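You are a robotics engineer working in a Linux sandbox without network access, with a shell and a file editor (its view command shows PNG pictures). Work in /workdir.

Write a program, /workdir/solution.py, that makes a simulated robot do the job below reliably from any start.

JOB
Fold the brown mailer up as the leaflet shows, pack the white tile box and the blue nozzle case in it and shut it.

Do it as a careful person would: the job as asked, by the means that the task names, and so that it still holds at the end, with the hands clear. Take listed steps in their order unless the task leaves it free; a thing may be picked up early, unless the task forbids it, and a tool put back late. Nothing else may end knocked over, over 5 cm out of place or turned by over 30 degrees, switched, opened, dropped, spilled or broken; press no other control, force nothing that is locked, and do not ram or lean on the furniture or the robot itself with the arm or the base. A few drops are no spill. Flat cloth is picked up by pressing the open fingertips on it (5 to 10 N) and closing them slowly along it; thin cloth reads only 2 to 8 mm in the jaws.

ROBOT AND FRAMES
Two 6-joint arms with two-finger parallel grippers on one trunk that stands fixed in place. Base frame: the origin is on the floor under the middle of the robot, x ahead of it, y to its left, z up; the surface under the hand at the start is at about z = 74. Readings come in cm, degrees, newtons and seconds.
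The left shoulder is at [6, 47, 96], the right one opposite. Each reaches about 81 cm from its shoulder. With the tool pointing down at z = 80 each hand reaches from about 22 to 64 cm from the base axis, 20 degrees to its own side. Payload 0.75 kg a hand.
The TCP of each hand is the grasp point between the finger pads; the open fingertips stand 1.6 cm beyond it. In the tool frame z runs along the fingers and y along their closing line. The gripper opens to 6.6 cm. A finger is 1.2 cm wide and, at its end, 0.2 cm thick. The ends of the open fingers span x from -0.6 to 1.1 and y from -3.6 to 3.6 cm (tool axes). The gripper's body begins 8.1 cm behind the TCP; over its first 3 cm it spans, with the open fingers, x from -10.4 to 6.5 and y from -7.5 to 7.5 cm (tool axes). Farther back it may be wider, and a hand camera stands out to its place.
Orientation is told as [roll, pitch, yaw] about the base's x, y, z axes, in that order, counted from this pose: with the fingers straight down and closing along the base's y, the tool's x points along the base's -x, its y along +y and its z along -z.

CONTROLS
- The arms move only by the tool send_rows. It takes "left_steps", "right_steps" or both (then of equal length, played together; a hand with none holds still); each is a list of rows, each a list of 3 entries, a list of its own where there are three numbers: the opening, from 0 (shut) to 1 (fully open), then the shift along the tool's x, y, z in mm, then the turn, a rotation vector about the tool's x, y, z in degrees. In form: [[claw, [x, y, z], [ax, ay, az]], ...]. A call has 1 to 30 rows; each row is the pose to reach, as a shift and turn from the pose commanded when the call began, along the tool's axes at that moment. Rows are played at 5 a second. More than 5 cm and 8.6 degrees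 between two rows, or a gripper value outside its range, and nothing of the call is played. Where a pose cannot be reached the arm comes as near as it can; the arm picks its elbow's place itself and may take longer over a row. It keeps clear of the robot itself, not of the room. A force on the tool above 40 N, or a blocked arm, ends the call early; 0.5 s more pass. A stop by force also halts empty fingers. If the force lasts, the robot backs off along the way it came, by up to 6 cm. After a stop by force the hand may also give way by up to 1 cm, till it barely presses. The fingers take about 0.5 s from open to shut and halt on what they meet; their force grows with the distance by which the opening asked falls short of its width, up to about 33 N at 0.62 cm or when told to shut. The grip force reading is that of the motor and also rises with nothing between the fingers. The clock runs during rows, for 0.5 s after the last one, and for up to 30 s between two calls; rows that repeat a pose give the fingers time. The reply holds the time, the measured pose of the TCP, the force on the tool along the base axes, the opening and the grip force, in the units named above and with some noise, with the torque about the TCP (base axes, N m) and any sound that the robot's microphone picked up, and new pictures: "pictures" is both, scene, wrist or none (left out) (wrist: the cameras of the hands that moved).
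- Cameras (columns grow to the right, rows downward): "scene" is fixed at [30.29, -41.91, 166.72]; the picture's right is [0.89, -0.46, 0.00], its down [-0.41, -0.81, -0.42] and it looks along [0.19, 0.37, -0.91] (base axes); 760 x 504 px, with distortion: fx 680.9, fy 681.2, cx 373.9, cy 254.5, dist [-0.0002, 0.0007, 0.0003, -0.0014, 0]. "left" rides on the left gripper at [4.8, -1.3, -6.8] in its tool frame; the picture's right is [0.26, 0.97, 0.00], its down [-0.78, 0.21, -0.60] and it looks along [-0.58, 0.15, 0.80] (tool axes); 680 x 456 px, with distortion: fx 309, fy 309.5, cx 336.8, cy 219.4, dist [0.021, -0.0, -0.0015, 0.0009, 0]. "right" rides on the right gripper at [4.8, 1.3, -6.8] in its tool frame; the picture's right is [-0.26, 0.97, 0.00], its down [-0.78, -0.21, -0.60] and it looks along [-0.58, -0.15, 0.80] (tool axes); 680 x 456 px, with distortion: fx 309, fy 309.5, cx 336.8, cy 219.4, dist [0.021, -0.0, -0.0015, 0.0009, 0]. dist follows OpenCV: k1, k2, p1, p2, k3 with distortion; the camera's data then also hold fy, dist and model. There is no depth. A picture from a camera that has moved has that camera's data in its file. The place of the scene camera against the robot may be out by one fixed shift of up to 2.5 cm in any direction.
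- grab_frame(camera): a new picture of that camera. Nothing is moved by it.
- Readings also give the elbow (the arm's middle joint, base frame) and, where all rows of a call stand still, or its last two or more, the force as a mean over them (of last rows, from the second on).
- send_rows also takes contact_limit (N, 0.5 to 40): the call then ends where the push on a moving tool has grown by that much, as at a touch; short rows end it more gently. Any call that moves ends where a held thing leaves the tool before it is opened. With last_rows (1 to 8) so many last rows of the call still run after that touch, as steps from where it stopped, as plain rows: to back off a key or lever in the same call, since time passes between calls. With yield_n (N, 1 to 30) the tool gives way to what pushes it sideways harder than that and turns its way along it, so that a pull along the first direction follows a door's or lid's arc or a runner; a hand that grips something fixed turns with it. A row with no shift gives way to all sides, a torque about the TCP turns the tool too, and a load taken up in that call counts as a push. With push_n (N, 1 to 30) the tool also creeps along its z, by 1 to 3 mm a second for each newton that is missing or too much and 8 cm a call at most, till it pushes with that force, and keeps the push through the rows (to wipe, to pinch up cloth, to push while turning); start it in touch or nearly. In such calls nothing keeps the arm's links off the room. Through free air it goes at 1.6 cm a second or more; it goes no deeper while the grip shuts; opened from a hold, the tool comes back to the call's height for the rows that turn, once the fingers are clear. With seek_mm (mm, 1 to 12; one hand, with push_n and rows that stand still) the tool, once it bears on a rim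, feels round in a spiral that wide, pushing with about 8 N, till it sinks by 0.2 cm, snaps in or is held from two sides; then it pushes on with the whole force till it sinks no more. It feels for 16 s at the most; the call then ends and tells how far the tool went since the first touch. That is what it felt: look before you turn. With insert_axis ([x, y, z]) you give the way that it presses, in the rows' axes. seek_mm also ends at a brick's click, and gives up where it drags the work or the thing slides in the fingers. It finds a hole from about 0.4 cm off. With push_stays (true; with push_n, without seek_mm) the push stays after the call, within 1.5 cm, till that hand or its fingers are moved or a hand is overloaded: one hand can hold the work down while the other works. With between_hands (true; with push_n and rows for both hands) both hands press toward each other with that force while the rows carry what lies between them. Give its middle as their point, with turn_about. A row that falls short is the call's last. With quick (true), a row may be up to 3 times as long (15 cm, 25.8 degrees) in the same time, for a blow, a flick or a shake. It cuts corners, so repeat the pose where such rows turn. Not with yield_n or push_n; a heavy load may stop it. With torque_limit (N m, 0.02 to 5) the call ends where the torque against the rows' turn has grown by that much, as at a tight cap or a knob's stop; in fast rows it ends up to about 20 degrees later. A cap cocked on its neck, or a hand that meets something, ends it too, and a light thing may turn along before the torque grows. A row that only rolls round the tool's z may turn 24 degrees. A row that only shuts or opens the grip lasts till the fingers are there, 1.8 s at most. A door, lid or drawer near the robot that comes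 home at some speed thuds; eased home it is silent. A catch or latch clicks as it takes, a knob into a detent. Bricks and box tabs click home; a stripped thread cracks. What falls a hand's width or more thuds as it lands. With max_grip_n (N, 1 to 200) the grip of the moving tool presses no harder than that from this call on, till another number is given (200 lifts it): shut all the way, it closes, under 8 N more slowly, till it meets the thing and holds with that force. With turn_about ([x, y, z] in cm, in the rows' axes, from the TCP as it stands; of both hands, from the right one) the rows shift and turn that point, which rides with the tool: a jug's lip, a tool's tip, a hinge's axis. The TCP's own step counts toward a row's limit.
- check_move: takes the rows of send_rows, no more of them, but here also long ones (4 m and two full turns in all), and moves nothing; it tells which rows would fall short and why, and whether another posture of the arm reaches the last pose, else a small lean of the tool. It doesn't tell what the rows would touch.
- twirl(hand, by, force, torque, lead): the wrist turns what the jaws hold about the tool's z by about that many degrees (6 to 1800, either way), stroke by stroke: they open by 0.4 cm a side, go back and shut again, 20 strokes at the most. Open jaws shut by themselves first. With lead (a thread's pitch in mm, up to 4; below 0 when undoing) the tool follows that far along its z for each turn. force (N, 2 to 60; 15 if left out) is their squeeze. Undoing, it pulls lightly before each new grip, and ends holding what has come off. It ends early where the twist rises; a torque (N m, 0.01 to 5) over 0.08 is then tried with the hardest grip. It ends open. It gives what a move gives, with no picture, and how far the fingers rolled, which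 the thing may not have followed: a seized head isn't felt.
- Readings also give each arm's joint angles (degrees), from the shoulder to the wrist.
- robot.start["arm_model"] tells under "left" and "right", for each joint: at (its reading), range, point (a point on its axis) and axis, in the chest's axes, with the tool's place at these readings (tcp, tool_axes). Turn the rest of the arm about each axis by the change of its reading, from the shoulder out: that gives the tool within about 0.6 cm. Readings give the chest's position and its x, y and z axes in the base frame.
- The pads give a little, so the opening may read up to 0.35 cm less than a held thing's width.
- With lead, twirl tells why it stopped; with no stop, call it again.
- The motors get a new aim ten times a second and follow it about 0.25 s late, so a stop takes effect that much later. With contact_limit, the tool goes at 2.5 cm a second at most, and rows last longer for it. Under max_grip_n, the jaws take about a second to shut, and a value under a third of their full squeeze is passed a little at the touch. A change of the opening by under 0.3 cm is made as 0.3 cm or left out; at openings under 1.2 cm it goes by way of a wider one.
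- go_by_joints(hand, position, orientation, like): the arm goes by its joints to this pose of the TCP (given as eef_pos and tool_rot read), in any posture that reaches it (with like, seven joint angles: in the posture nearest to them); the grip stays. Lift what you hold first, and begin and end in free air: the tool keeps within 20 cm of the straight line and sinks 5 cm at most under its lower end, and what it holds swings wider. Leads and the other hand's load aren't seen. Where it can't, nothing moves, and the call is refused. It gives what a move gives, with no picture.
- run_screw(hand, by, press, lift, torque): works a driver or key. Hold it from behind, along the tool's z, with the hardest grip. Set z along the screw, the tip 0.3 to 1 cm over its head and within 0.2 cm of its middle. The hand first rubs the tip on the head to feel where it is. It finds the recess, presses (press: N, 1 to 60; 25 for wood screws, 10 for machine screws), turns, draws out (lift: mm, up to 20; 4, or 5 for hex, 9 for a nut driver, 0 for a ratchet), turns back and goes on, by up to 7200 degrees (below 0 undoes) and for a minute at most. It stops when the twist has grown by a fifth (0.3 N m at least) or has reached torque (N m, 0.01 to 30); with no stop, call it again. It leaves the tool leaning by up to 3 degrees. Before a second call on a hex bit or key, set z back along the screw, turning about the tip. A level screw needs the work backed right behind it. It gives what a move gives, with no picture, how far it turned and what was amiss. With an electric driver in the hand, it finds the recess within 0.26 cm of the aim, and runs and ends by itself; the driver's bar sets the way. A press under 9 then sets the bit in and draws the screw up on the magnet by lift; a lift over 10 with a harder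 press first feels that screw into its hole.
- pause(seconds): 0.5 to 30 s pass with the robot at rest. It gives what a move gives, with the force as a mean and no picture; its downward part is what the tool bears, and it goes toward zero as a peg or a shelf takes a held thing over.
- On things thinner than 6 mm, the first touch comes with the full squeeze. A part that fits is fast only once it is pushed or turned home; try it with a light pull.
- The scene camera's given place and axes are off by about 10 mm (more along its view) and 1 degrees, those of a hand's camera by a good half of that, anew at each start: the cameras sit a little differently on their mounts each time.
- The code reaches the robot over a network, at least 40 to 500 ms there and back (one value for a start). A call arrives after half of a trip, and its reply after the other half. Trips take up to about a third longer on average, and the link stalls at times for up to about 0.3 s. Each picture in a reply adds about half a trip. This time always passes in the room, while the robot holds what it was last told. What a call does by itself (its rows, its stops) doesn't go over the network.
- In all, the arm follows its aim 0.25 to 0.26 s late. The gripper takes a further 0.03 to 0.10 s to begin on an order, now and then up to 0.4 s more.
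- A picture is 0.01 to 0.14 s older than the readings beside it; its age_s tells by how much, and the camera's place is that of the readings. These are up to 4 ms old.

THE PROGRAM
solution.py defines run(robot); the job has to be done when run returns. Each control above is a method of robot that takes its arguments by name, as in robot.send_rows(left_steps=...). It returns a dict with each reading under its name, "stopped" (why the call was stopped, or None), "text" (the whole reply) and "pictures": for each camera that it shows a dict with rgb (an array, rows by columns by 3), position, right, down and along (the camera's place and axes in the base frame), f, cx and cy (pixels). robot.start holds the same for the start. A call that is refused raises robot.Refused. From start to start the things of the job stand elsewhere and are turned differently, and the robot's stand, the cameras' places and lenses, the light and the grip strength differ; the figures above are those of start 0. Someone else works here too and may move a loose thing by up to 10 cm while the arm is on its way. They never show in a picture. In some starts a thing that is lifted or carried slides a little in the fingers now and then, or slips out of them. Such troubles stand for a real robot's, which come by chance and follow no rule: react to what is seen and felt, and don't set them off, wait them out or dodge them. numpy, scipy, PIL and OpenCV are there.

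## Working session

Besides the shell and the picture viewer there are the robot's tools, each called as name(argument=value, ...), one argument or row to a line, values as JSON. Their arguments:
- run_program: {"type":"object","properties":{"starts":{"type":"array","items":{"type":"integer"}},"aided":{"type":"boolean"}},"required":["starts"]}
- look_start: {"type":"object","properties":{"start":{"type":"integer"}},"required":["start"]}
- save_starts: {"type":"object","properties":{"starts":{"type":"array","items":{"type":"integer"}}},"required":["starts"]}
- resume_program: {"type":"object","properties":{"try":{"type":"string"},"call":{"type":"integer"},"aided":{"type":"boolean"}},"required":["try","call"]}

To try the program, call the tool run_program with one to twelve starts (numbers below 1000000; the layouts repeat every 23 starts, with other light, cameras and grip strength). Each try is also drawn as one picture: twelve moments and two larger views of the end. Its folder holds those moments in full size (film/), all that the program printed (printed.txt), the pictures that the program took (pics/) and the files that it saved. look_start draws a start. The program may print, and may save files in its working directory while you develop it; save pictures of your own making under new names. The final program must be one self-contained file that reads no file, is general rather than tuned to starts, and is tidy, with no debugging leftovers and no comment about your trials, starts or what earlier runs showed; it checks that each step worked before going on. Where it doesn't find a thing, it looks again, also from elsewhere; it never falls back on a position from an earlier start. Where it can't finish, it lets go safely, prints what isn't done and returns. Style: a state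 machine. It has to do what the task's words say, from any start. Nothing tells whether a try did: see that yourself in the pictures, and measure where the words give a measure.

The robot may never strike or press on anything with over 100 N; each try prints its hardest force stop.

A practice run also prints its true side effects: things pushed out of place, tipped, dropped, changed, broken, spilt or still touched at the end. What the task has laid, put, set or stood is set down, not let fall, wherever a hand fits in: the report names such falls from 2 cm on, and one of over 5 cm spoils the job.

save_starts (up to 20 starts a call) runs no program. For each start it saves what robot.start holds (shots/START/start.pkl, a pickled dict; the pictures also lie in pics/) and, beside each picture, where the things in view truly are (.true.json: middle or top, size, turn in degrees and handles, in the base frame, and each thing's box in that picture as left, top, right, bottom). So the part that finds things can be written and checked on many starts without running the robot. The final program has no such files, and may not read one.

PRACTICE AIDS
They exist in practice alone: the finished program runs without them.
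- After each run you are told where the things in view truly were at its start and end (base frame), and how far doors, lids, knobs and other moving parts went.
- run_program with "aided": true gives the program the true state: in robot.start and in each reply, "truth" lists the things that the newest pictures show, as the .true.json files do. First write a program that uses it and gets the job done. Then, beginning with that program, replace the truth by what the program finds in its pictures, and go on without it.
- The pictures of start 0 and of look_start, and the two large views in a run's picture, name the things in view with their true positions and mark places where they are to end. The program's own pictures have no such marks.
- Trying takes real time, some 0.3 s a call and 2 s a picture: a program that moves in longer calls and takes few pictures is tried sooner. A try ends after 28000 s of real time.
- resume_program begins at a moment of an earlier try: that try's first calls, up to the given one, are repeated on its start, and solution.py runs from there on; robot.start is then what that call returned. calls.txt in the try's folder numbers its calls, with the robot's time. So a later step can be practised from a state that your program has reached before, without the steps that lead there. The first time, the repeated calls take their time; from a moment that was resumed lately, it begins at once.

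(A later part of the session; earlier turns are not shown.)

```bash
cd /workdir; for d in runs/061_*; do echo $d; grep '^TROUBLE\|^== END' $d/out.txt | cut -c1-260 | sed 's/(the readings.*measured one//' | uniq -c;  grep 'LOOK.*shut' $d/out.txt | cut -c1-150; done
```

```text
runs/061_start26
      1 == END #463 755.2s DONE tries {} rW=90 L=92 B=91 F=89 lW=90 T=88 cpu 60 rss 302 23:43
LOOK #462 p123 inspect:132<shut:729 lr err[ 0.1 -0.1] -0 mis[0, 0, 0] F=90/89 B=92/91 L=91/92 T=90/88 lW=90/90 rW=90/90 (1.5s)
runs/061_start27
      1 TROUBLE the fingers have not got far enough onto the wing at ['<lambda>:57', 'raise_back:344', 'require:25']
      1 == END #471 768.1s DONE tries {'BACK': 2} F=89 rW=89 B=91 L=92 lW=92 T=88 cpu 60 rss 303 23:45
LOOK #470 p118 inspect:132<shut:729 lr err[-0.1 -0. ] 0 mis[0, 0, 0] F=90/89 B=90/91 L=92/92 T=91/88 lW=90/92 rW=90/89 (1.8s)
runs/061_start28
      1 == END #439 742.0s DONE tries {} rW=90 F=89 B=91 L=92 lW=90 T=88 cpu 59 rss 302 23:43
LOOK #438 p113 inspect:132<shut:729 lr err[-0.1 -0.1] -0 mis[0, 0, 0] F=90/89 B=91/91 L=91/92 T=90/88 lW=90/90 rW=90/90 (1.5s)
runs/061_start31
      1 TROUBLE a move was cut short (stopped in row 2 (right hand): the force on the tool passed its limit at 40 N ) at ['<lambda>:57', 'raise_back:345', 'pinch:142', 'go:288', 'play:31
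      1 == END #484 814.6s DONE tries {'BACK': 2} lW=91 L=92 T=88 B=91 F=89 rW=89 cpu 59 rss 302 23:48
LOOK #483 p122 inspect:132<shut:729 lr err[-0.3  0.1] 0 mis[0, 0, 0] F=90/89 B=91/91 L=92/92 T=91/88 lW=90/91 rW=90/89 (1.5s)
runs/061_start33
      1 == END #473 746.9s DONE tries {} rW=90 L=92 B=91 T=88? F=89 lW=91 cpu 65 rss 306 23:47
LOOK #472 p123 inspect:132<shut:729 lr err[0.4 0.2] -0 mis[0, 0, 0] F=89/89 B=92/91 L=91/92 T=90/88 lW=90/91 rW=90/90 (1.8s)
runs/061_start34
      1 == END #467 794.5s DONE tries {} lW=90 B=91 F=89 L=92 T=88 rW=92 cpu 59 rss 302 23:45
LOOK #466 p118 inspect:132<shut:729 lr err[-0.3  0.2] -1 mis[0, 0, 0] F=90/89 B=91/91 L=91/92 T=91/88 lW=90/90 rW=90/92 (1.9s)
runs/061_start36
      1 TROUBLE the fingers have not got far enough onto the wing at ['<lambda>:57', 'raise_back:344', 'require:25']
      1 == END #497 777.0s DONE tries {'BACK': 2} rW=90 L=92 B=91 F=89 lW=91 T=88 cpu 63 rss 302 23:45
LOOK #496 p124 inspect:132<shut:729 lr err[-0.2 -0.1] 0 mis[0, 0, 0] F=90/89 B=91/91 L=91/92 T=90/88 lW=90/91 rW=90/90 (1.6s)
runs/061_start37
      1 TROUBLE a move was cut short (out of reach) at ['make_room:162', 'park:168', 'pick:269', 'go:288', 'play:312']
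      4 TROUBLE a move was cut short (out of reach) at ['pack:577', 'carry_in:589', 'pick:269', 'go:288', 'play:312']
      1 == END #539 844.2s DONE tries {'CLEAR': 2, 'PACK_TILES': 5} F=89 B=91 lW=90 L=92 T=88 rW=90 cpu 63 rss 303 23:48
LOOK #538 p146 inspect:132<shut:729 lr err[-0.2  0.3] 0 mis[0, 0, 0] F=90/89 B=91/91 L=92/92 T=90/88 lW=90/90 rW=90/90 (1.7s)
runs/061_start38
      1 == END #489 842.5s DONE tries {} F=89 L=92 rW=91 T=88? B=91 lW=91 cpu 64 rss 302 23:48
LOOK #488 p123 inspect:132<shut:729 lr err[ 0.5 -0. ] -0 mis[0, 0, 0] F=90/89 B=90/91 L=87/92 T=86/88 lW=90/91 rW=90/91 (1.7s)
runs/061_start42
      1 TROUBLE a move was cut short (stopped in row 2 (right hand): the force on the tool passed its limit at 40 N ) at ['<lambda>:57', 'raise_back:345', 'pinch:142', 'go:288', 'play:31
      1 == END #485 769.0s DONE tries {'BACK': 2} lW=92 B=91 L=92 F=89 rW=89 T=88 cpu 63 rss 309 23:47
LOOK #484 p123 inspect:132<shut:729 lr err[0.1 0.3] -0 mis[0, 0, 0] F=90/89 B=91/91 L=92/92 T=84/88 lW=90/92 rW=90/89 (1.5s)
runs/061_start44
      1 == END #484 905.8s DONE tries {'CLEAR': 2, 'CENTRE': 2} F=89 rW=91 B=91 lW=91 L=92 T=88 cpu 62 rss 301 23:51
LOOK #483 p123 inspect:132<shut:729 lr err[ 0.4 -0.3] -0 mis[0, 0, 0] F=90/89 B=91/91 L=91/92 T=90/88 lW=90/91 rW=90/91 (1.8s)
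runs/061_start45
      1 == END #468 753.2s DONE tries {} F=89 B=91 rW=89 lW=91 L=92 T=88 cpu 61 rss 304 23:45
LOOK #467 p115 inspect:132<shut:729 lr err[0.1 0.1] 0 mis[0, 0, 0] F=90/89 B=91/91 L=91/92 T=90/88 lW=90/91 rW=90/89 (1.8s)
```

```bash
cd /workdir; wc -l src/*.py; cat src/a_motion.py
```

```text
  330 src/a_motion.py
   58 src/b_mailer.py
  249 src/c_vision.py
  162 src/d_cameras.py
  307 src/e_bench.py
  736 src/f_job.py
 1842 total
import copy
import cv2
import numpy as np
from collections import Counter, namedtuple
from contextlib import suppress
from enum import Enum
from scipy.optimize import least_squares
from scipy.spatial import cKDTree
from scipy.spatial.transform import Rotation

# Units are cm, degrees and newtons throughout.
EX, EY, EZ = np.eye(3)
ZERO = np.zeros(3)
TABLE = 74
SIDE = {"left": 1, "right": -1}
OTHER = {"left": "right", "right": "left"}


class Trouble(Exception):
    """A step cannot be finished."""


def require(condition, complaint):
    if not condition:
        raise Trouble(complaint)


# ---------------------------------------------------------------- geometry

def sin(a):
    return np.sin(np.radians(a))


def cos(a):
    return np.cos(np.radians(a))


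def vec(*v):
    return np.array(v, float)


def norm(v):
    return float(np.linalg.norm(v))


def unit(v):
    return np.asarray(v, float) / norm(v)


def rot(v):
    """Rotation matrix of a rotation vector."""
    return cv2.Rodrigues(np.radians(np.asarray(v, float)))[0]


def rotvec(R):
    return Rotation.from_matrix(R).as_rotvec(degrees=True)


def heading(v):
    return float(np.degrees(np.arctan2(v[1], v[0])))


def wrap(angle, period=360):
    return (angle + period / 2) % period - period / 2


def tool(z, x):
    """Tool axes with the fingers along z and the camera side toward x."""
    z = unit(z)
    x = unit(x - z * (x @ z))
    return np.stack([x, np.cross(z, x), z], 1)


def aim(hand, azimuth, elevation, roll):
    """Tool axes for a hand that reaches in from its own side of the mailer.

    Azimuth swings the wrist toward the lid. At roll 0 the camera hangs below
    the fingers, at -90 it faces the robot, at 180 it is on top."""
    s = SIDE[hand]
    flat = vec(sin(azimuth), s * cos(azimuth), 0)
    below = flat * sin(elevation) - EZ * cos(elevation)
    across = vec(cos(azimuth), -s * sin(azimuth), 0)
    return tool(-flat * cos(elevation) - EZ * sin(elevation), below * cos(roll) + across * sin(roll))


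# -------------------------------------------------------------------- arms

# A goal for a hand in the mailer's frame: the point midway between the
# fingertips, the tool's axes, the opening and the force that it is to exert.
Key = namedtuple("Key", "p R grip force", defaults=[ZERO])

TIP = 1.6
HALF_OPENING = 3.3
JOINTS = [0, 1, 3, 4, 5, 6]
JOINT_STIFFNESS = vec(.75, 4, 4, .175, .65, .175)
JOINT_LAG = vec(.18, .75, .5, .1, .3, .25)
JOINT_SAG = vec(0, .45, -.1, 0, .1, 0)


def pad_key(p, R, grip=0, force=ZERO):
    """The key that has p midway between the ends of the pads."""
    return Key(p - .45 * R[:, 0], R, grip, force)


def finger_key(p, R, grip, side, force=ZERO):
    """The key that puts the pad of the finger on the given side at p."""
    return pad_key(p - R[:, 1] * np.sign(R[:, 1] @ side) * HALF_OPENING * grip, R, grip, force)


def shifted(key, by):
    return key._replace(p=key.p + by)


class Arm:
    """Kinematics of one arm, its calibration and what it has been told."""

    def __init__(self, name, start):
        model = start["arm_model"][name]
        chest = vec(0, 0, round(start["chest position"][2]))
        self.name = name
        self.zero = np.array(model["at"])[JOINTS]
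        self.limits = np.array(model["range"])[JOINTS]
        self.points = np.array(model["point"])[JOINTS] + chest
        self.axes = np.array([unit(a) for a in np.array(model["axis"])[JOINTS]])
        self.tcp = np.array(model["tcp"]) + chest
        self.tcp_axes = Rotation.from_matrix(np.array(model["tool_axes"]).T).as_matrix()
        self.shoulder = vec(6, 47 * SIDE[name], chest[2])
        # Joint offsets, camera shift and turn, shoulder shift and turn.
        self.errors = np.zeros(18)
        self.grip = 1.0
        self.lagging = np.zeros(6)
        self.trim = np.zeros(6)
        self.read(start)
        self.reset()

    def chain(self, q):
        R, t, points, axes = np.eye(3), ZERO, [], []
        for point, axis, angle in zip(self.points, self.axes, q - self.zero):
            points.append(R @ point + t)
            axes.append(R @ axis)
            Q = rot(axis * angle)
            t, R = t + R @ (point - Q @ point), R @ Q
        return R @ self.tcp + t, R @ self.tcp_axes, np.array(points), np.array(axes)

    def invert(self, p, R, q):
        """Joint angles near q for a pose as the motors read it, and what is left over."""
        weight = vec(1, 1, 1, .3, .3, .3)
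        for _ in range(40):
            p_now, R_now, points, axes = self.chain(q)
            miss = np.r_[p - p_now, rotvec(R @ R_now.T)] * weight
            if norm(miss) < .005:
                break
            J = np.vstack([np.radians(np.cross(axes, p_now - points)).T, axes.T]) * weight[:, None]
            dq = np.linalg.solve(J.T @ J + 1e-4 * np.eye(6), J.T @ miss)
            q = np.clip(q + dq * min(1, 15 / np.abs(dq).max()), *self.limits.T)
        return q, norm(miss)

    def true_tcp(self, q, errors=None):
        e = self.errors if errors is None else errors
        p, R = self.chain(q + e[:6])[:2]
        B = rot(e[15:])
        return B @ (p - self.shoulder) + self.shoulder + e[12:15], B @ R

    def tip(self, q):
        p, R = self.true_tcp(q)
        return p + TIP * R[:, 2], R

    def solve(self, tip, R, q):
        e = self.errors
        B = rot(e[15:])
        p = B.T @ (tip - TIP * R[:, 2] - self.shoulder - e[12:15]) + self.shoulder
        q, miss = self.invert(p, B.T @ R, q + e[:6])
        return q - e[:6], miss

    def read(self, reply):
        R = Rotation.from_euler("xyz", reply[self.name + "_tool_rot"], degrees=True).as_matrix()
        q = np.array(reply[self.name + "_joint angles"])[JOINTS]
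        self.measured = self.invert(np.array(reply[self.name + "_eef_pos"]), R * [-1, 1, -1], q)[0]
        self.width = reply[self.name + "_gripper_width"]

    def reset(self):
        """At the start and after a stop, the robot's commanded pose is about the one where it stands."""
        self.goal, self.force, self.rests = self.measured.copy(), ZERO, 0
        self.command = self.chain(self.goal)[:2]

    def rest(self):
        """At rest in free air, what the arm is off its goal tells how far the commanded pose is off the one kept here."""
        self.rests += 1
        share = max(1 / self.rests, .12)
        (p, R), (p_goal, R_goal) = self.chain(self.measured)[:2], self.chain(self.goal)[:2]
        self.command = self.command[0] + share * (p - p_goal), rot(share * rotvec(R @ R_goal.T)) @ self.command[1]

    def lead(self, q, force):
        """The pose to command so that the soft joints stand at q and exert this force."""
        self.lagging = np.clip(self.lagging + (q - self.goal) / .25, -1, 1)
        self.goal, self.force = q, force
        p, R, points, axes = self.chain(q)
        torque = np.cross(axes, p + TIP * R[:, 2] - points) @ force / 100
        return self.chain(q + JOINT_LAG * self.lagging - JOINT_SAG + self.trim + torque / JOINT_STIFFNESS)[:2]


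class Rig:
    """Moves both hands through keys that are given in the mailer's frame."""

    def __init__(self, robot):
        self.robot = robot
        self.arms = {name: Arm(name, robot.start) for name in SIDE}
        self.origin, self.axes = vec(35, 0, TABLE), np.eye(3)
        self.clicks = 0

    def call(self, control, **arguments):
        reply = getattr(self.robot, control)(**arguments)
        if "left_eef_pos" in reply:
            for arm in self.arms.values():
                arm.read(reply)
        self.clicks += "heard: click" in reply["text"]
        return reply

    def local(self, p, R):
        return self.axes.T @ (p - self.origin), self.axes.T @ R

    def from_base(self, key):
        """A key that is given in the robot's base frame."""
        return Key(*self.local(key.p, key.R), key.grip, self.axes.T @ key.force)

    def key(self, hand):
        """What the hand was last told."""
        arm = self.arms[hand]
        return self.from_base(Key(*arm.tip(arm.goal), arm.grip, arm.force))

    def at(self, hand):
        """Where the fingertips have got to."""
        arm = self.arms[hand]
        return self.local(*arm.tip(arm.measured))[0]

    def lag(self, hand):
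        return self.key(hand).p - self.at(hand)

    def joints(self, hand, p, R, q):
        q, miss = self.arms[hand].solve(self.origin + self.axes @ p, self.axes @ R, q)
        require(miss < .5, f"a pose is out of the {hand} arm's reach")
        return q

    def posture(self, hand, key):
        """Joint angles for a key with the wrist bent downward, or None if it is out of reach."""
        arm = self.arms[hand]
        for forearm, roll in ((0, 0), (70, -110), (-70, 110), (40, 110), (-40, -110)):
            q, miss = arm.solve(self.origin + self.axes @ key.p, self.axes @ key.R, vec(45, 35, 95, forearm, 50, roll))
            if miss < .1 and q[4] > 0 and q[2] > 25:
                return q
        return None

    def travel(self, paths, **options):
        """Move through free air by the joints; each hand goes through its keys at its own pace."""
        plan = {}
        for hand, keys in paths.items():
            arm, plan[hand] = self.arms[hand], []
            q, arm.trim = arm.goal, np.zeros(6)
            for key in keys:
                end = self.posture(hand, key)
                require(end is not None, f"a pose is out of the {hand} arm's reach")
                way = [arm.tip(q + (end - q) * u) for u in np.linspace(0, 1, 9)]
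                count = int(np.ceil(8 * max(max(norm(b[0] - a[0]) / 3.8, norm(rotvec(a[1].T @ b[1])) / 7.8, .1)
                                            for a, b in zip(way, way[1:]))))
                plan[hand] += [(q + (end - q) * u, key.grip, ZERO) for u in np.arange(1, count + 1) / count]
                q = end
        count = max(map(len, plan.values()))
        self.play({hand: rows + rows[-1:] * (count - len(rows)) for hand, rows in plan.items()}, **options)
        for hand in paths:
            self.arms[hand].rest()

    def go(self, paths, step=.7, turn=6.5, dwell=0, **options):
        """Play each hand's keys in straight lines; keys of the same index are reached together."""
        last = {hand: self.key(hand) for hand in paths}
        plan = {hand: [] for hand in paths}
        for i in range(max(map(len, paths.values()))):
            goal = {hand: keys[min(i, len(keys) - 1)] for hand, keys in paths.items()}
            count = int(np.ceil(max(max(1, norm(goal[h].p - a.p) / step, norm(rotvec(a.R.T @ goal[h].R)) / turn,
                                        norm((goal[h].force - a.force) * [1, 1, .3]) / 2) for h, a in last.items())))
            for hand, a in last.items():
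                b = goal[hand]
                q = plan[hand][-1][0] if plan[hand] else self.arms[hand].goal
                swing = rotvec(a.R.T @ b.R)
                for u in np.arange(1, count + 1) / count:
                    q = self.joints(hand, a.p + (b.p - a.p) * u, a.R @ rot(swing * u), q)
                    plan[hand].append((q, a.grip + (b.grip - a.grip) * u, a.force + (b.force - a.force) * u))
            last = goal
        self.play({hand: rows + rows[-1:] * dwell for hand, rows in plan.items()}, **options)

    def play(self, plan, **options):
        """Send rows of joint goals, opening and force."""
        poses = {hand: [(*self.arms[hand].command, self.arms[hand].grip)] for hand in plan}
        for rows in zip(*plan.values()):
            ends = {h: (*self.arms[h].lead(q, self.axes @ force), grip) for h, (q, grip, force) in zip(plan, rows)}
            moves = {h: (p - poses[h][-1][0], rotvec(poses[h][-1][1].T @ R)) for h, (p, R, _) in ends.items()}
            count = int(np.ceil(max(max(1, norm(d) / 4.8, norm(w) / 8.3) for d, w in moves.values())))
            for hand, (d, w) in moves.items():
                p, R, _ = poses[hand][-1]
                poses[hand] += [(p + d * u, R @ rot(w * u), ends[hand][2]) for u in np.arange(1, count + 1) / count]
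        for i in range(0, len(next(iter(poses.values()))) - 1, 30):
            steps = {}
            for hand, track in poses.items():
                (p0, R0, _), *batch = track[i:i + 31]
                steps[hand + "_steps"] = [[float(np.clip(grip, 0, 1)), (10 * R0.T @ (p - p0)).tolist(),
                                           rotvec(R0.T @ R).tolist()] for p, R, grip in batch]
                self.arms[hand].command, self.arms[hand].grip = batch[-1][:2], batch[-1][2]
            reply = self.call("send_rows", **steps, **options)
            short = [hand for hand in SIDE if hand + " hand out of reach" in reply["text"]]
            for hand in SIDE if reply["stopped"] else short:
                self.arms[hand].reset()
            if reply["stopped"] or short:
                raise Trouble(f"a move was cut short ({reply['stopped'] or 'out of reach'})")

    def lift(self, hand, by):
        """Take the load off a hand and move it straight away."""
        key = self.key(hand)._replace(force=ZERO)
        self.go({hand: [key, shifted(key, by)]}, step=2)

    def settle(self, *hands, tolerance=.12):
        """In free air, trim the joints' commands until the fingertips are at their goal. That lasts till it travels on."""
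        for _ in range(3):
            off = [hand for hand in hands if norm(self.lag(hand)) > tolerance]
            if not off:
                return
            for arm in map(self.arms.get, off):
                miss = arm.goal - arm.measured
                miss[np.abs(miss) < .06] = 0
                arm.trim = arm.trim + miss * np.where(np.sign(miss) * arm.lagging > .9, .8, .3)
                arm.lagging = np.where(miss != 0, np.sign(miss), arm.lagging)
            self.play({hand: [(self.arms[hand].goal, self.arms[hand].grip, ZERO)] * 2 for hand in off})
```

```bash
cd /workdir; cat src/e_bench.py
```

```text
# -------------------------------------------------------------------- keys
# Where a hand has to be to work on a panel, in the mailer's frame.

def leaning(angle, R):
    """Tool axes with the wrist swung toward the lid."""
    return rot(angle * EY) @ R


def wall_key(hand, angle=90, grip=0, press=0, height=3.7, tilt=0, y=4.8):
    """The fingers astride the front wall; a tilt raises the far side of the mailer."""
    s = SIDE[hand]
    edge, tilted = 8.33 * s * EY, rot(-s * tilt * EX)
    p = vec(-4.64, y * s, CARD / 2) + rot((angle - 90) * EY) @ (height * EZ)
    return Key(edge + tilted @ (p - edge), tilted @ leaning(max(angle, 83) - 90, aim(hand, 0, 70, 180)), grip, -press * EZ)


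def wing_pose(hand, back, lid, wing):
    return fold({"back": back, "lid": lid, hand + " wing": wing})[hand + " wing"]


def wing_key(hand, back, slope, wing, grip, force=ZERO, x=14.5, y=9):
    """The fingers astride a wing, from its tip. Slope is the lid's angle to the table."""
    R, t = wing_pose(hand, back, slope - back, wing)
    return Key(R @ vec(x, SIDE[hand] * y, CARD / 2) + t, tool(-SIDE[hand] * R[:, 1], -R[:, 0]), grip, force)


def flap_key(hand, outer, top, inner, elevation, grip, along, gap=.1):
    """The upper finger against the outside of an inner side wall."""
    s = SIDE[hand]
    angles = {hand + " outer": outer, hand + " top": top, hand + " inner": inner}
    p = spot(angles, hand + " inner", 0, s * (15.1 + along), -gap)[0]
    return finger_key(p, aim(hand, 0, elevation, -90), grip, vec(0, -s * sin(elevation), cos(elevation)))


def outer_key(hand, outer, elevation, grip, gap=.1):
    """The lower finger against an outer side wall."""
    s = SIDE[hand]
    p = spot({hand + " outer": outer}, hand + " outer", 0, s * 11.2, -gap)[0]
    return finger_key(p, aim(hand, 0, elevation, -90), grip, vec(0, s * sin(elevation), -cos(elevation)))


def tuck_key(hand, lid, tuck, grip=0, force=ZERO, y=5.2):
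    """The fingers astride the tuck flap, from its end."""
    R, t = fold({"back": 90, "lid": lid, "tuck": tuck})["tuck"]
    return pad_key(R @ vec(22.6, SIDE[hand] * y, CARD / 2) + t, tool(-SIDE[hand] * R[:, 1], R[:, 0]), grip, force)


def backstop_key(hand, gap=0, rise=0, push=0):
    """Two open fingers behind the back wall."""
    R = aim(hand, 0, 56, -90)
    R = rot(21 * R[:, 1] * np.sign(R[1, 1])) @ R
    return Key(vec(4.8 + gap, .6 * SIDE[hand], 4 + rise) - R[:, 0], R, .8, -push * EX)


def guide_key(hand, lid, tuck, lean, grip, gap=0, force=ZERO):
    """The open hand over the lid's edge with its front finger on the tuck flap."""
    p = spot({"back": 90, "lid": lid, "tuck": tuck}, "tuck", 23.9, .8 * SIDE[hand], -gap)[0]
    return finger_key(p + .2 * EZ, leaning(-lean, aim(hand, 0, 66, 180)), grip, -EX, force)


def guide_force(lid, tuck):
    """The force on the tuck flap that balances the springs of both creases."""
    tuck_moment, lid_moment = (.25 * m for m in (min(tuck - 48, .415 * tuck + 7), .415 * lid + 7))
    across = max(0, tuck_moment / 4.2)
    along = (across * (4.2 + 8.95 * cos(tuck)) - lid_moment) / (8.95 * sin(tuck))
    a = lid + tuck
    return (across * vec(-cos(a), 0, -sin(a)) + along * vec(sin(a), 0, -cos(a))) * [.5, 1, .7]


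def lid_key(hand, lid, lean, grip, press):
    """The open hand over the lid's edge with its rear finger on the lid."""
    p = spot({"back": 90, "lid": lid}, "lid", 14.85, .8 * SIDE[hand])[0]
    return finger_key(p + .2 * EZ, leaning(-lean, aim(hand, 0, 66, 180)), grip, EX, -press * EZ)


def thing_key(hand, place, height, grip, slant=0):
    """The fingers astride a thing, in the base frame. Coming down at a slant keeps it in the camera's view."""
    turn = rot((wrap(place.yaw + 40 * SIDE[hand], 180) - 40 * SIDE[hand]) * EZ)
    return pad_key(place.p + height * turn @ vec(-slant, 0, 1), turn @ leaning(-10, tool(-EZ, -EX)), grip)


# ------------------------------------------------------------------- bench

GRASP_HEIGHT = .4
SLANT = .36
# Where the hands wait, by turns, while the table is searched.
LOOKOUTS = ((28, 32), (44, 32), (34, 16))


class Bench(Rig):
    """Keeps track of the mailer and the things, and has the skills that several steps share."""

    def __init__(self, robot):
        super().__init__(robot)
        self.cameras = Cameras(self)
        self.mailer = None
        self.places = {}
        self.loads = {}
        self.workplace = None
        self.holder = None
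        self.grip_frame = None

    # Looking

    def adopt(self, mailer):
        self.mailer, self.origin, self.axes = mailer, mailer.origin, mailer.axes

    def look(self, *hands, shift=.6, turn=3):
        """Update the mailer from the scene camera and these hands' cameras. Tells how far it has moved."""
        views = [self.cameras.view(camera) for camera in ("scene", *hands)]
        known, creep = self.mailer, 3
        known.doubt = {crease: np.hypot(doubt, creep) if doubt > .1 else doubt for crease, doubt in known.doubt.items()}
        seen = known.observe(views, shift, turn)
        if max(map(seen.misfit, views)) > 6:
            moved = copy.copy(known)
            moved.search(views[0], 14, 30)
            moved.doubt = {crease: max(doubt, 12) if doubt > .1 else doubt for crease, doubt in known.doubt.items()}
            seen = max(seen, moved.observe(views, 1, 4), key=lambda mailer: mailer.cover(views))
        require(seen.misfit(views[0]) < 40, "the mailer does not look as it should")
        seen.doubt = {crease: np.clip(doubt, 1, 8) if known.doubt[crease] > .1 else .01 for crease, doubt in seen.doubt.items()}
        self.adopt(seen)
        return norm(seen.origin - known.origin) + abs(wrap(seen.yaw - known.yaw)) / 6

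    def vantage(self, hand, elevation=52):
        """The key from which a hand sees the mailer from the side."""
        return self.cameras.key(hand, aim(hand, 40, elevation, -90), vec(3, 2 * SIDE[hand], 4), 29)

    def inspect(self, *hands, elevation=52):
        self.travel({hand: [self.vantage(hand, elevation)] for hand in hands})
        return self.look(*hands)

    def stand_back(self, x, y):
        self.travel({hand: [self.from_base(Key(vec(x, y * s, TABLE + 26), aim(hand, 0, 78, -90), 1))]
                     for hand, s in SIDE.items()})

    # Holding the mailer

    def pinch(self, hand, key, force=30):
        """Shut the fingers at a key, and make sure that there is card between them."""
        self.go({hand: [key]}, dwell=2, max_grip_n=force)
        require(self.arms[hand].width > .1, "the fingers missed the card")

    def press_base(self, hand, above):
        """Hold the mailer down with the shut fingertips, straight below a key."""
        key = above._replace(p=vec(*above.p[:2], CARD + max(0, -above.R[2, 0])))
        self.go({hand: [shifted(key, 3 * EZ)]}, step=3.5)
        self.go({hand: [shifted(key, .9 * EZ), key, key._replace(force=-13 * EZ)]}, step=1.2)

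    def braced(self, hand, keys):
        """Paths for both hands, with the other one bearing what this one pushes sideways."""
        still = self.key(OTHER[hand])
        return {hand: keys, OTHER[hand]: [still._replace(force=vec(*-.9 * key.force[:2], still.force[2])) for key in keys]}

    def held(self, *arguments, **options):
        """A wall key for the hand that holds the mailer, which goes by where it took hold."""
        key, (origin, axes) = wall_key(self.holder, *arguments, **options), self.grip_frame
        return self.from_base(key._replace(p=origin + axes @ key.p, R=axes @ key.R))

    def pinch_wall(self, hand, angle):
        self.pinch(hand, wall_key(hand, angle), 25)
        self.go({hand: [wall_key(hand, angle, press=4), wall_key(hand, press=10)]})
        self.mailer.expect("front", 90, 1)
        self.leave_wall()
        self.holder, self.grip_frame = hand, (self.origin, self.axes)

    def take_wall(self, hand):
        """Hold the mailer by its front wall with this hand alone, and slide it back if it has strayed."""
        if self.holder != hand:
            for _ in range(3):
                angle = np.clip(self.mailer["front"], 60, 90)
                self.travel({hand: [wall_key(hand, angle, .5, height=9.5)]})
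                if self.look() < 1:
                    break
            self.go({hand: [wall_key(hand, angle, .5, height=8), wall_key(hand, angle, .5), wall_key(hand, angle, .2)]}, step=1.5)
            self.pinch_wall(hand, angle)
        if self.strayed() > 2:
            origin, axes = self.grip_frame
            turn = self.workplace.axes @ self.axes.T
            self.go({hand: [self.held(press=1)]})
            self.grip_frame = self.workplace.origin + turn @ (origin - self.origin), turn @ axes
            self.go({hand: [self.held(press=1), self.held(press=10)]}, turn=3)
            self.adopt(self.mailer.changed(np.r_[self.workplace.origin - self.origin, rotvec(turn), np.zeros(len(CREASES))]))
            self.look()

    def leave_wall(self, angle=90):
        if self.holder:
            hand = self.holder
            self.go({hand: [self.held(angle), self.held(angle, .4)]}, dwell=2)
            self.go({hand: [self.held(angle, .4, height=8.5), self.held(angle, .4, height=10, y=10)]}, step=2)
            self.holder = None

    def strayed(self):
        return norm(self.origin - self.workplace.origin) + abs(wrap(self.mailer.yaw - self.workplace.yaw)) / 4

    def withdraw(self, hand):
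        """Let go of whatever a hand holds and draw it out the way its fingers point."""
        arm = self.arms[hand]
        arm.goal, arm.force = arm.measured.copy(), ZERO
        key = self.key(hand)._replace(grip=min(1, (arm.width + 1) / 6.6))
        back = -key.R[:, 2] * np.clip(20 - key.p[2], 0, 6)
        self.go({hand: [key]}, dwell=2)
        self.go({hand: [shifted(key, back), shifted(key, back + max(0, 12 - (key.p + back)[2]) * EZ)]}, step=1.5)

    # Handling the things

    def spot_thing(self, thing, cameras, middle, reach, base=TABLE):
        for camera in cameras:
            for place in find_thing(thing, self.cameras.view(camera), middle, reach, base):
                return place
        return None

    def find(self, *things):
        """Search the table for things, with the hands here and there."""
        self.places.update(dict.fromkeys(things))
        for lookout in LOOKOUTS:
            self.stand_back(*lookout)
            for view in map(self.cameras.view, ("scene", *SIDE)):
                for thing in things:
                    seen = [place for place in find_thing(thing, view, vec(42, 0, TABLE), 62, TABLE) if 15 < place.p[0] < 72]
                    self.places[thing] = self.places[thing] or next(iter(seen), None)
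                if all(map(self.places.get, things)):
                    return
        raise Trouble(" and ".join(f"the {thing.name}" for thing in things if not self.places[thing]) + " cannot be seen")

    def reaches(self, hand, place):
        return all(self.posture(hand, self.from_base(thing_key(hand, place, height, 1, SLANT))) is not None for height in (0, 12))

    def slide(self, hand, thing, keys):
        """Slide a thing along keys with the fingertips on top of it, unless it is no longer there."""
        place, force = self.places[thing], -4 * EZ + unit(keys[-1].p - keys[0].p)
        self.travel({hand: [shifted(keys[0], 8 * EZ)]})
        seen = self.spot_thing(thing, (hand, "scene"), place.p, 14, place.p[2])
        self.places[thing] = None
        if not seen or norm(seen.p - place.p) < 1.2:
            self.go({hand: [shifted(keys[0], 1.5 * EZ), keys[0]] + [key._replace(force=force) for key in keys]})
            self.lift(hand, 8 * EZ)

    def pull_nearer(self, hand, thing):
        """Slide a thing that lies too far off toward the shoulder; the farther out, the more the hand leans."""
        near = vec(*self.arms[hand].shoulder[:2], TABLE + thing.height)
        away = (self.places[thing].p - near) * [1, 1, 0]

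        def key(distance):
            R = leaning(-np.interp(distance, (56, 64, 70, 75), (18, 26, 36, 52)), tool(-EZ, -EX))
            return self.from_base(pad_key(near + distance * unit(away), rot(heading(away) * EZ) @ R))

        self.slide(hand, thing, [key(d) for d in np.linspace(norm(away) - .5, min(norm(away) - 3.5, 55.5), 4)])

    def pick(self, thing):
        """Take a thing by its long sides, looking again on the way down. Gives the hand that holds it."""
        for _ in range(6):
            if not self.places[thing]:
                self.find(thing)
            place = self.places[thing]
            hand = "left" if place.p[1] > self.workplace.origin[1] else "right"
            if not self.reaches(hand, place):
                self.pull_nearer(hand, thing)
                continue
            self.travel({hand: [self.from_base(thing_key(hand, place, 12, 1, SLANT))]})
            for height, drift in ((6, 3), (3.5, 1), (GRASP_HEIGHT, 1)):
                seen = self.places[thing] = self.spot_thing(thing, (hand, "scene"), place.p, 14)
                if not seen or norm(seen.p - place.p) > drift or not self.reaches(hand, seen):
                    self.lift(hand, max(0, 12 - self.key(hand).p[2]) * EZ)
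                    break
                place = seen
                key = self.from_base(thing_key(hand, place, height, 1, SLANT * (height > 1)))
                self.go({hand: [shifted(key, 2.5 * EZ), key]}, step=1.2 if height < 1 else 2)
                if height == 3.5:
                    self.settle(hand)
            else:
                self.places[thing], self.loads[hand] = None, (thing, place)
                require(self.at(hand)[2] < 1.2, f"a finger came down on the {thing.name}")
                self.go({hand: [key._replace(grip=0)]}, dwell=2, max_grip_n=12)
                self.check_grip(hand, thing)
                return hand
        raise Trouble(f"the {thing.name} could not be picked up")

    def put_back(self, hand):
        """If a hand still carries a thing, lower it where it was taken up."""
        if hand in self.loads:
            thing, place = self.loads.pop(hand)
            self.check_grip(hand, thing)
            key, goal = self.key(hand), self.from_base(thing_key(hand, place, GRASP_HEIGHT, 0))
            height = 8.5 if abs(key.p[1]) < 20 else key.p[2]
            self.go({hand: [k._replace(p=vec(*k.p[:2], height)) for k in (key, goal)] + [goal]}, step=1.2, dwell=1)

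    def check_grip(self, hand, thing):
        require(abs(self.arms[hand].width - thing.width) < .6, f"the {thing.name} is not in the hand")

    def set_down(self, hand, thing, key):
        """Lower a thing that hangs over its place, allowing for how it sits in the fingers."""
        self.check_grip(hand, thing)
        p, R = self.arms[hand].tip(self.arms[hand].measured)
        between = p + .45 * R[:, 0]
        seen = self.spot_thing(thing, (hand,), between, 3, between[2] - GRASP_HEIGHT)
        if seen:
            key = shifted(key, self.axes.T @ (between - seen.p) * [1, 1, 0])
        self.go({hand: [key._replace(p=vec(*key.p[:2], self.key(hand).p[2]))]})
        self.settle(hand)
        self.go({hand: [shifted(key, 1.5 * EZ)]}, step=1.5)
        self.go({hand: [key]}, step=.5, dwell=1)
        opened = key._replace(grip=(thing.width + .7) / 6.6)
        self.go({hand: [opened]}, dwell=2)
        del self.loads[hand]
        self.go({hand: [shifted(opened, 11 * EZ)]}, step=2)
```

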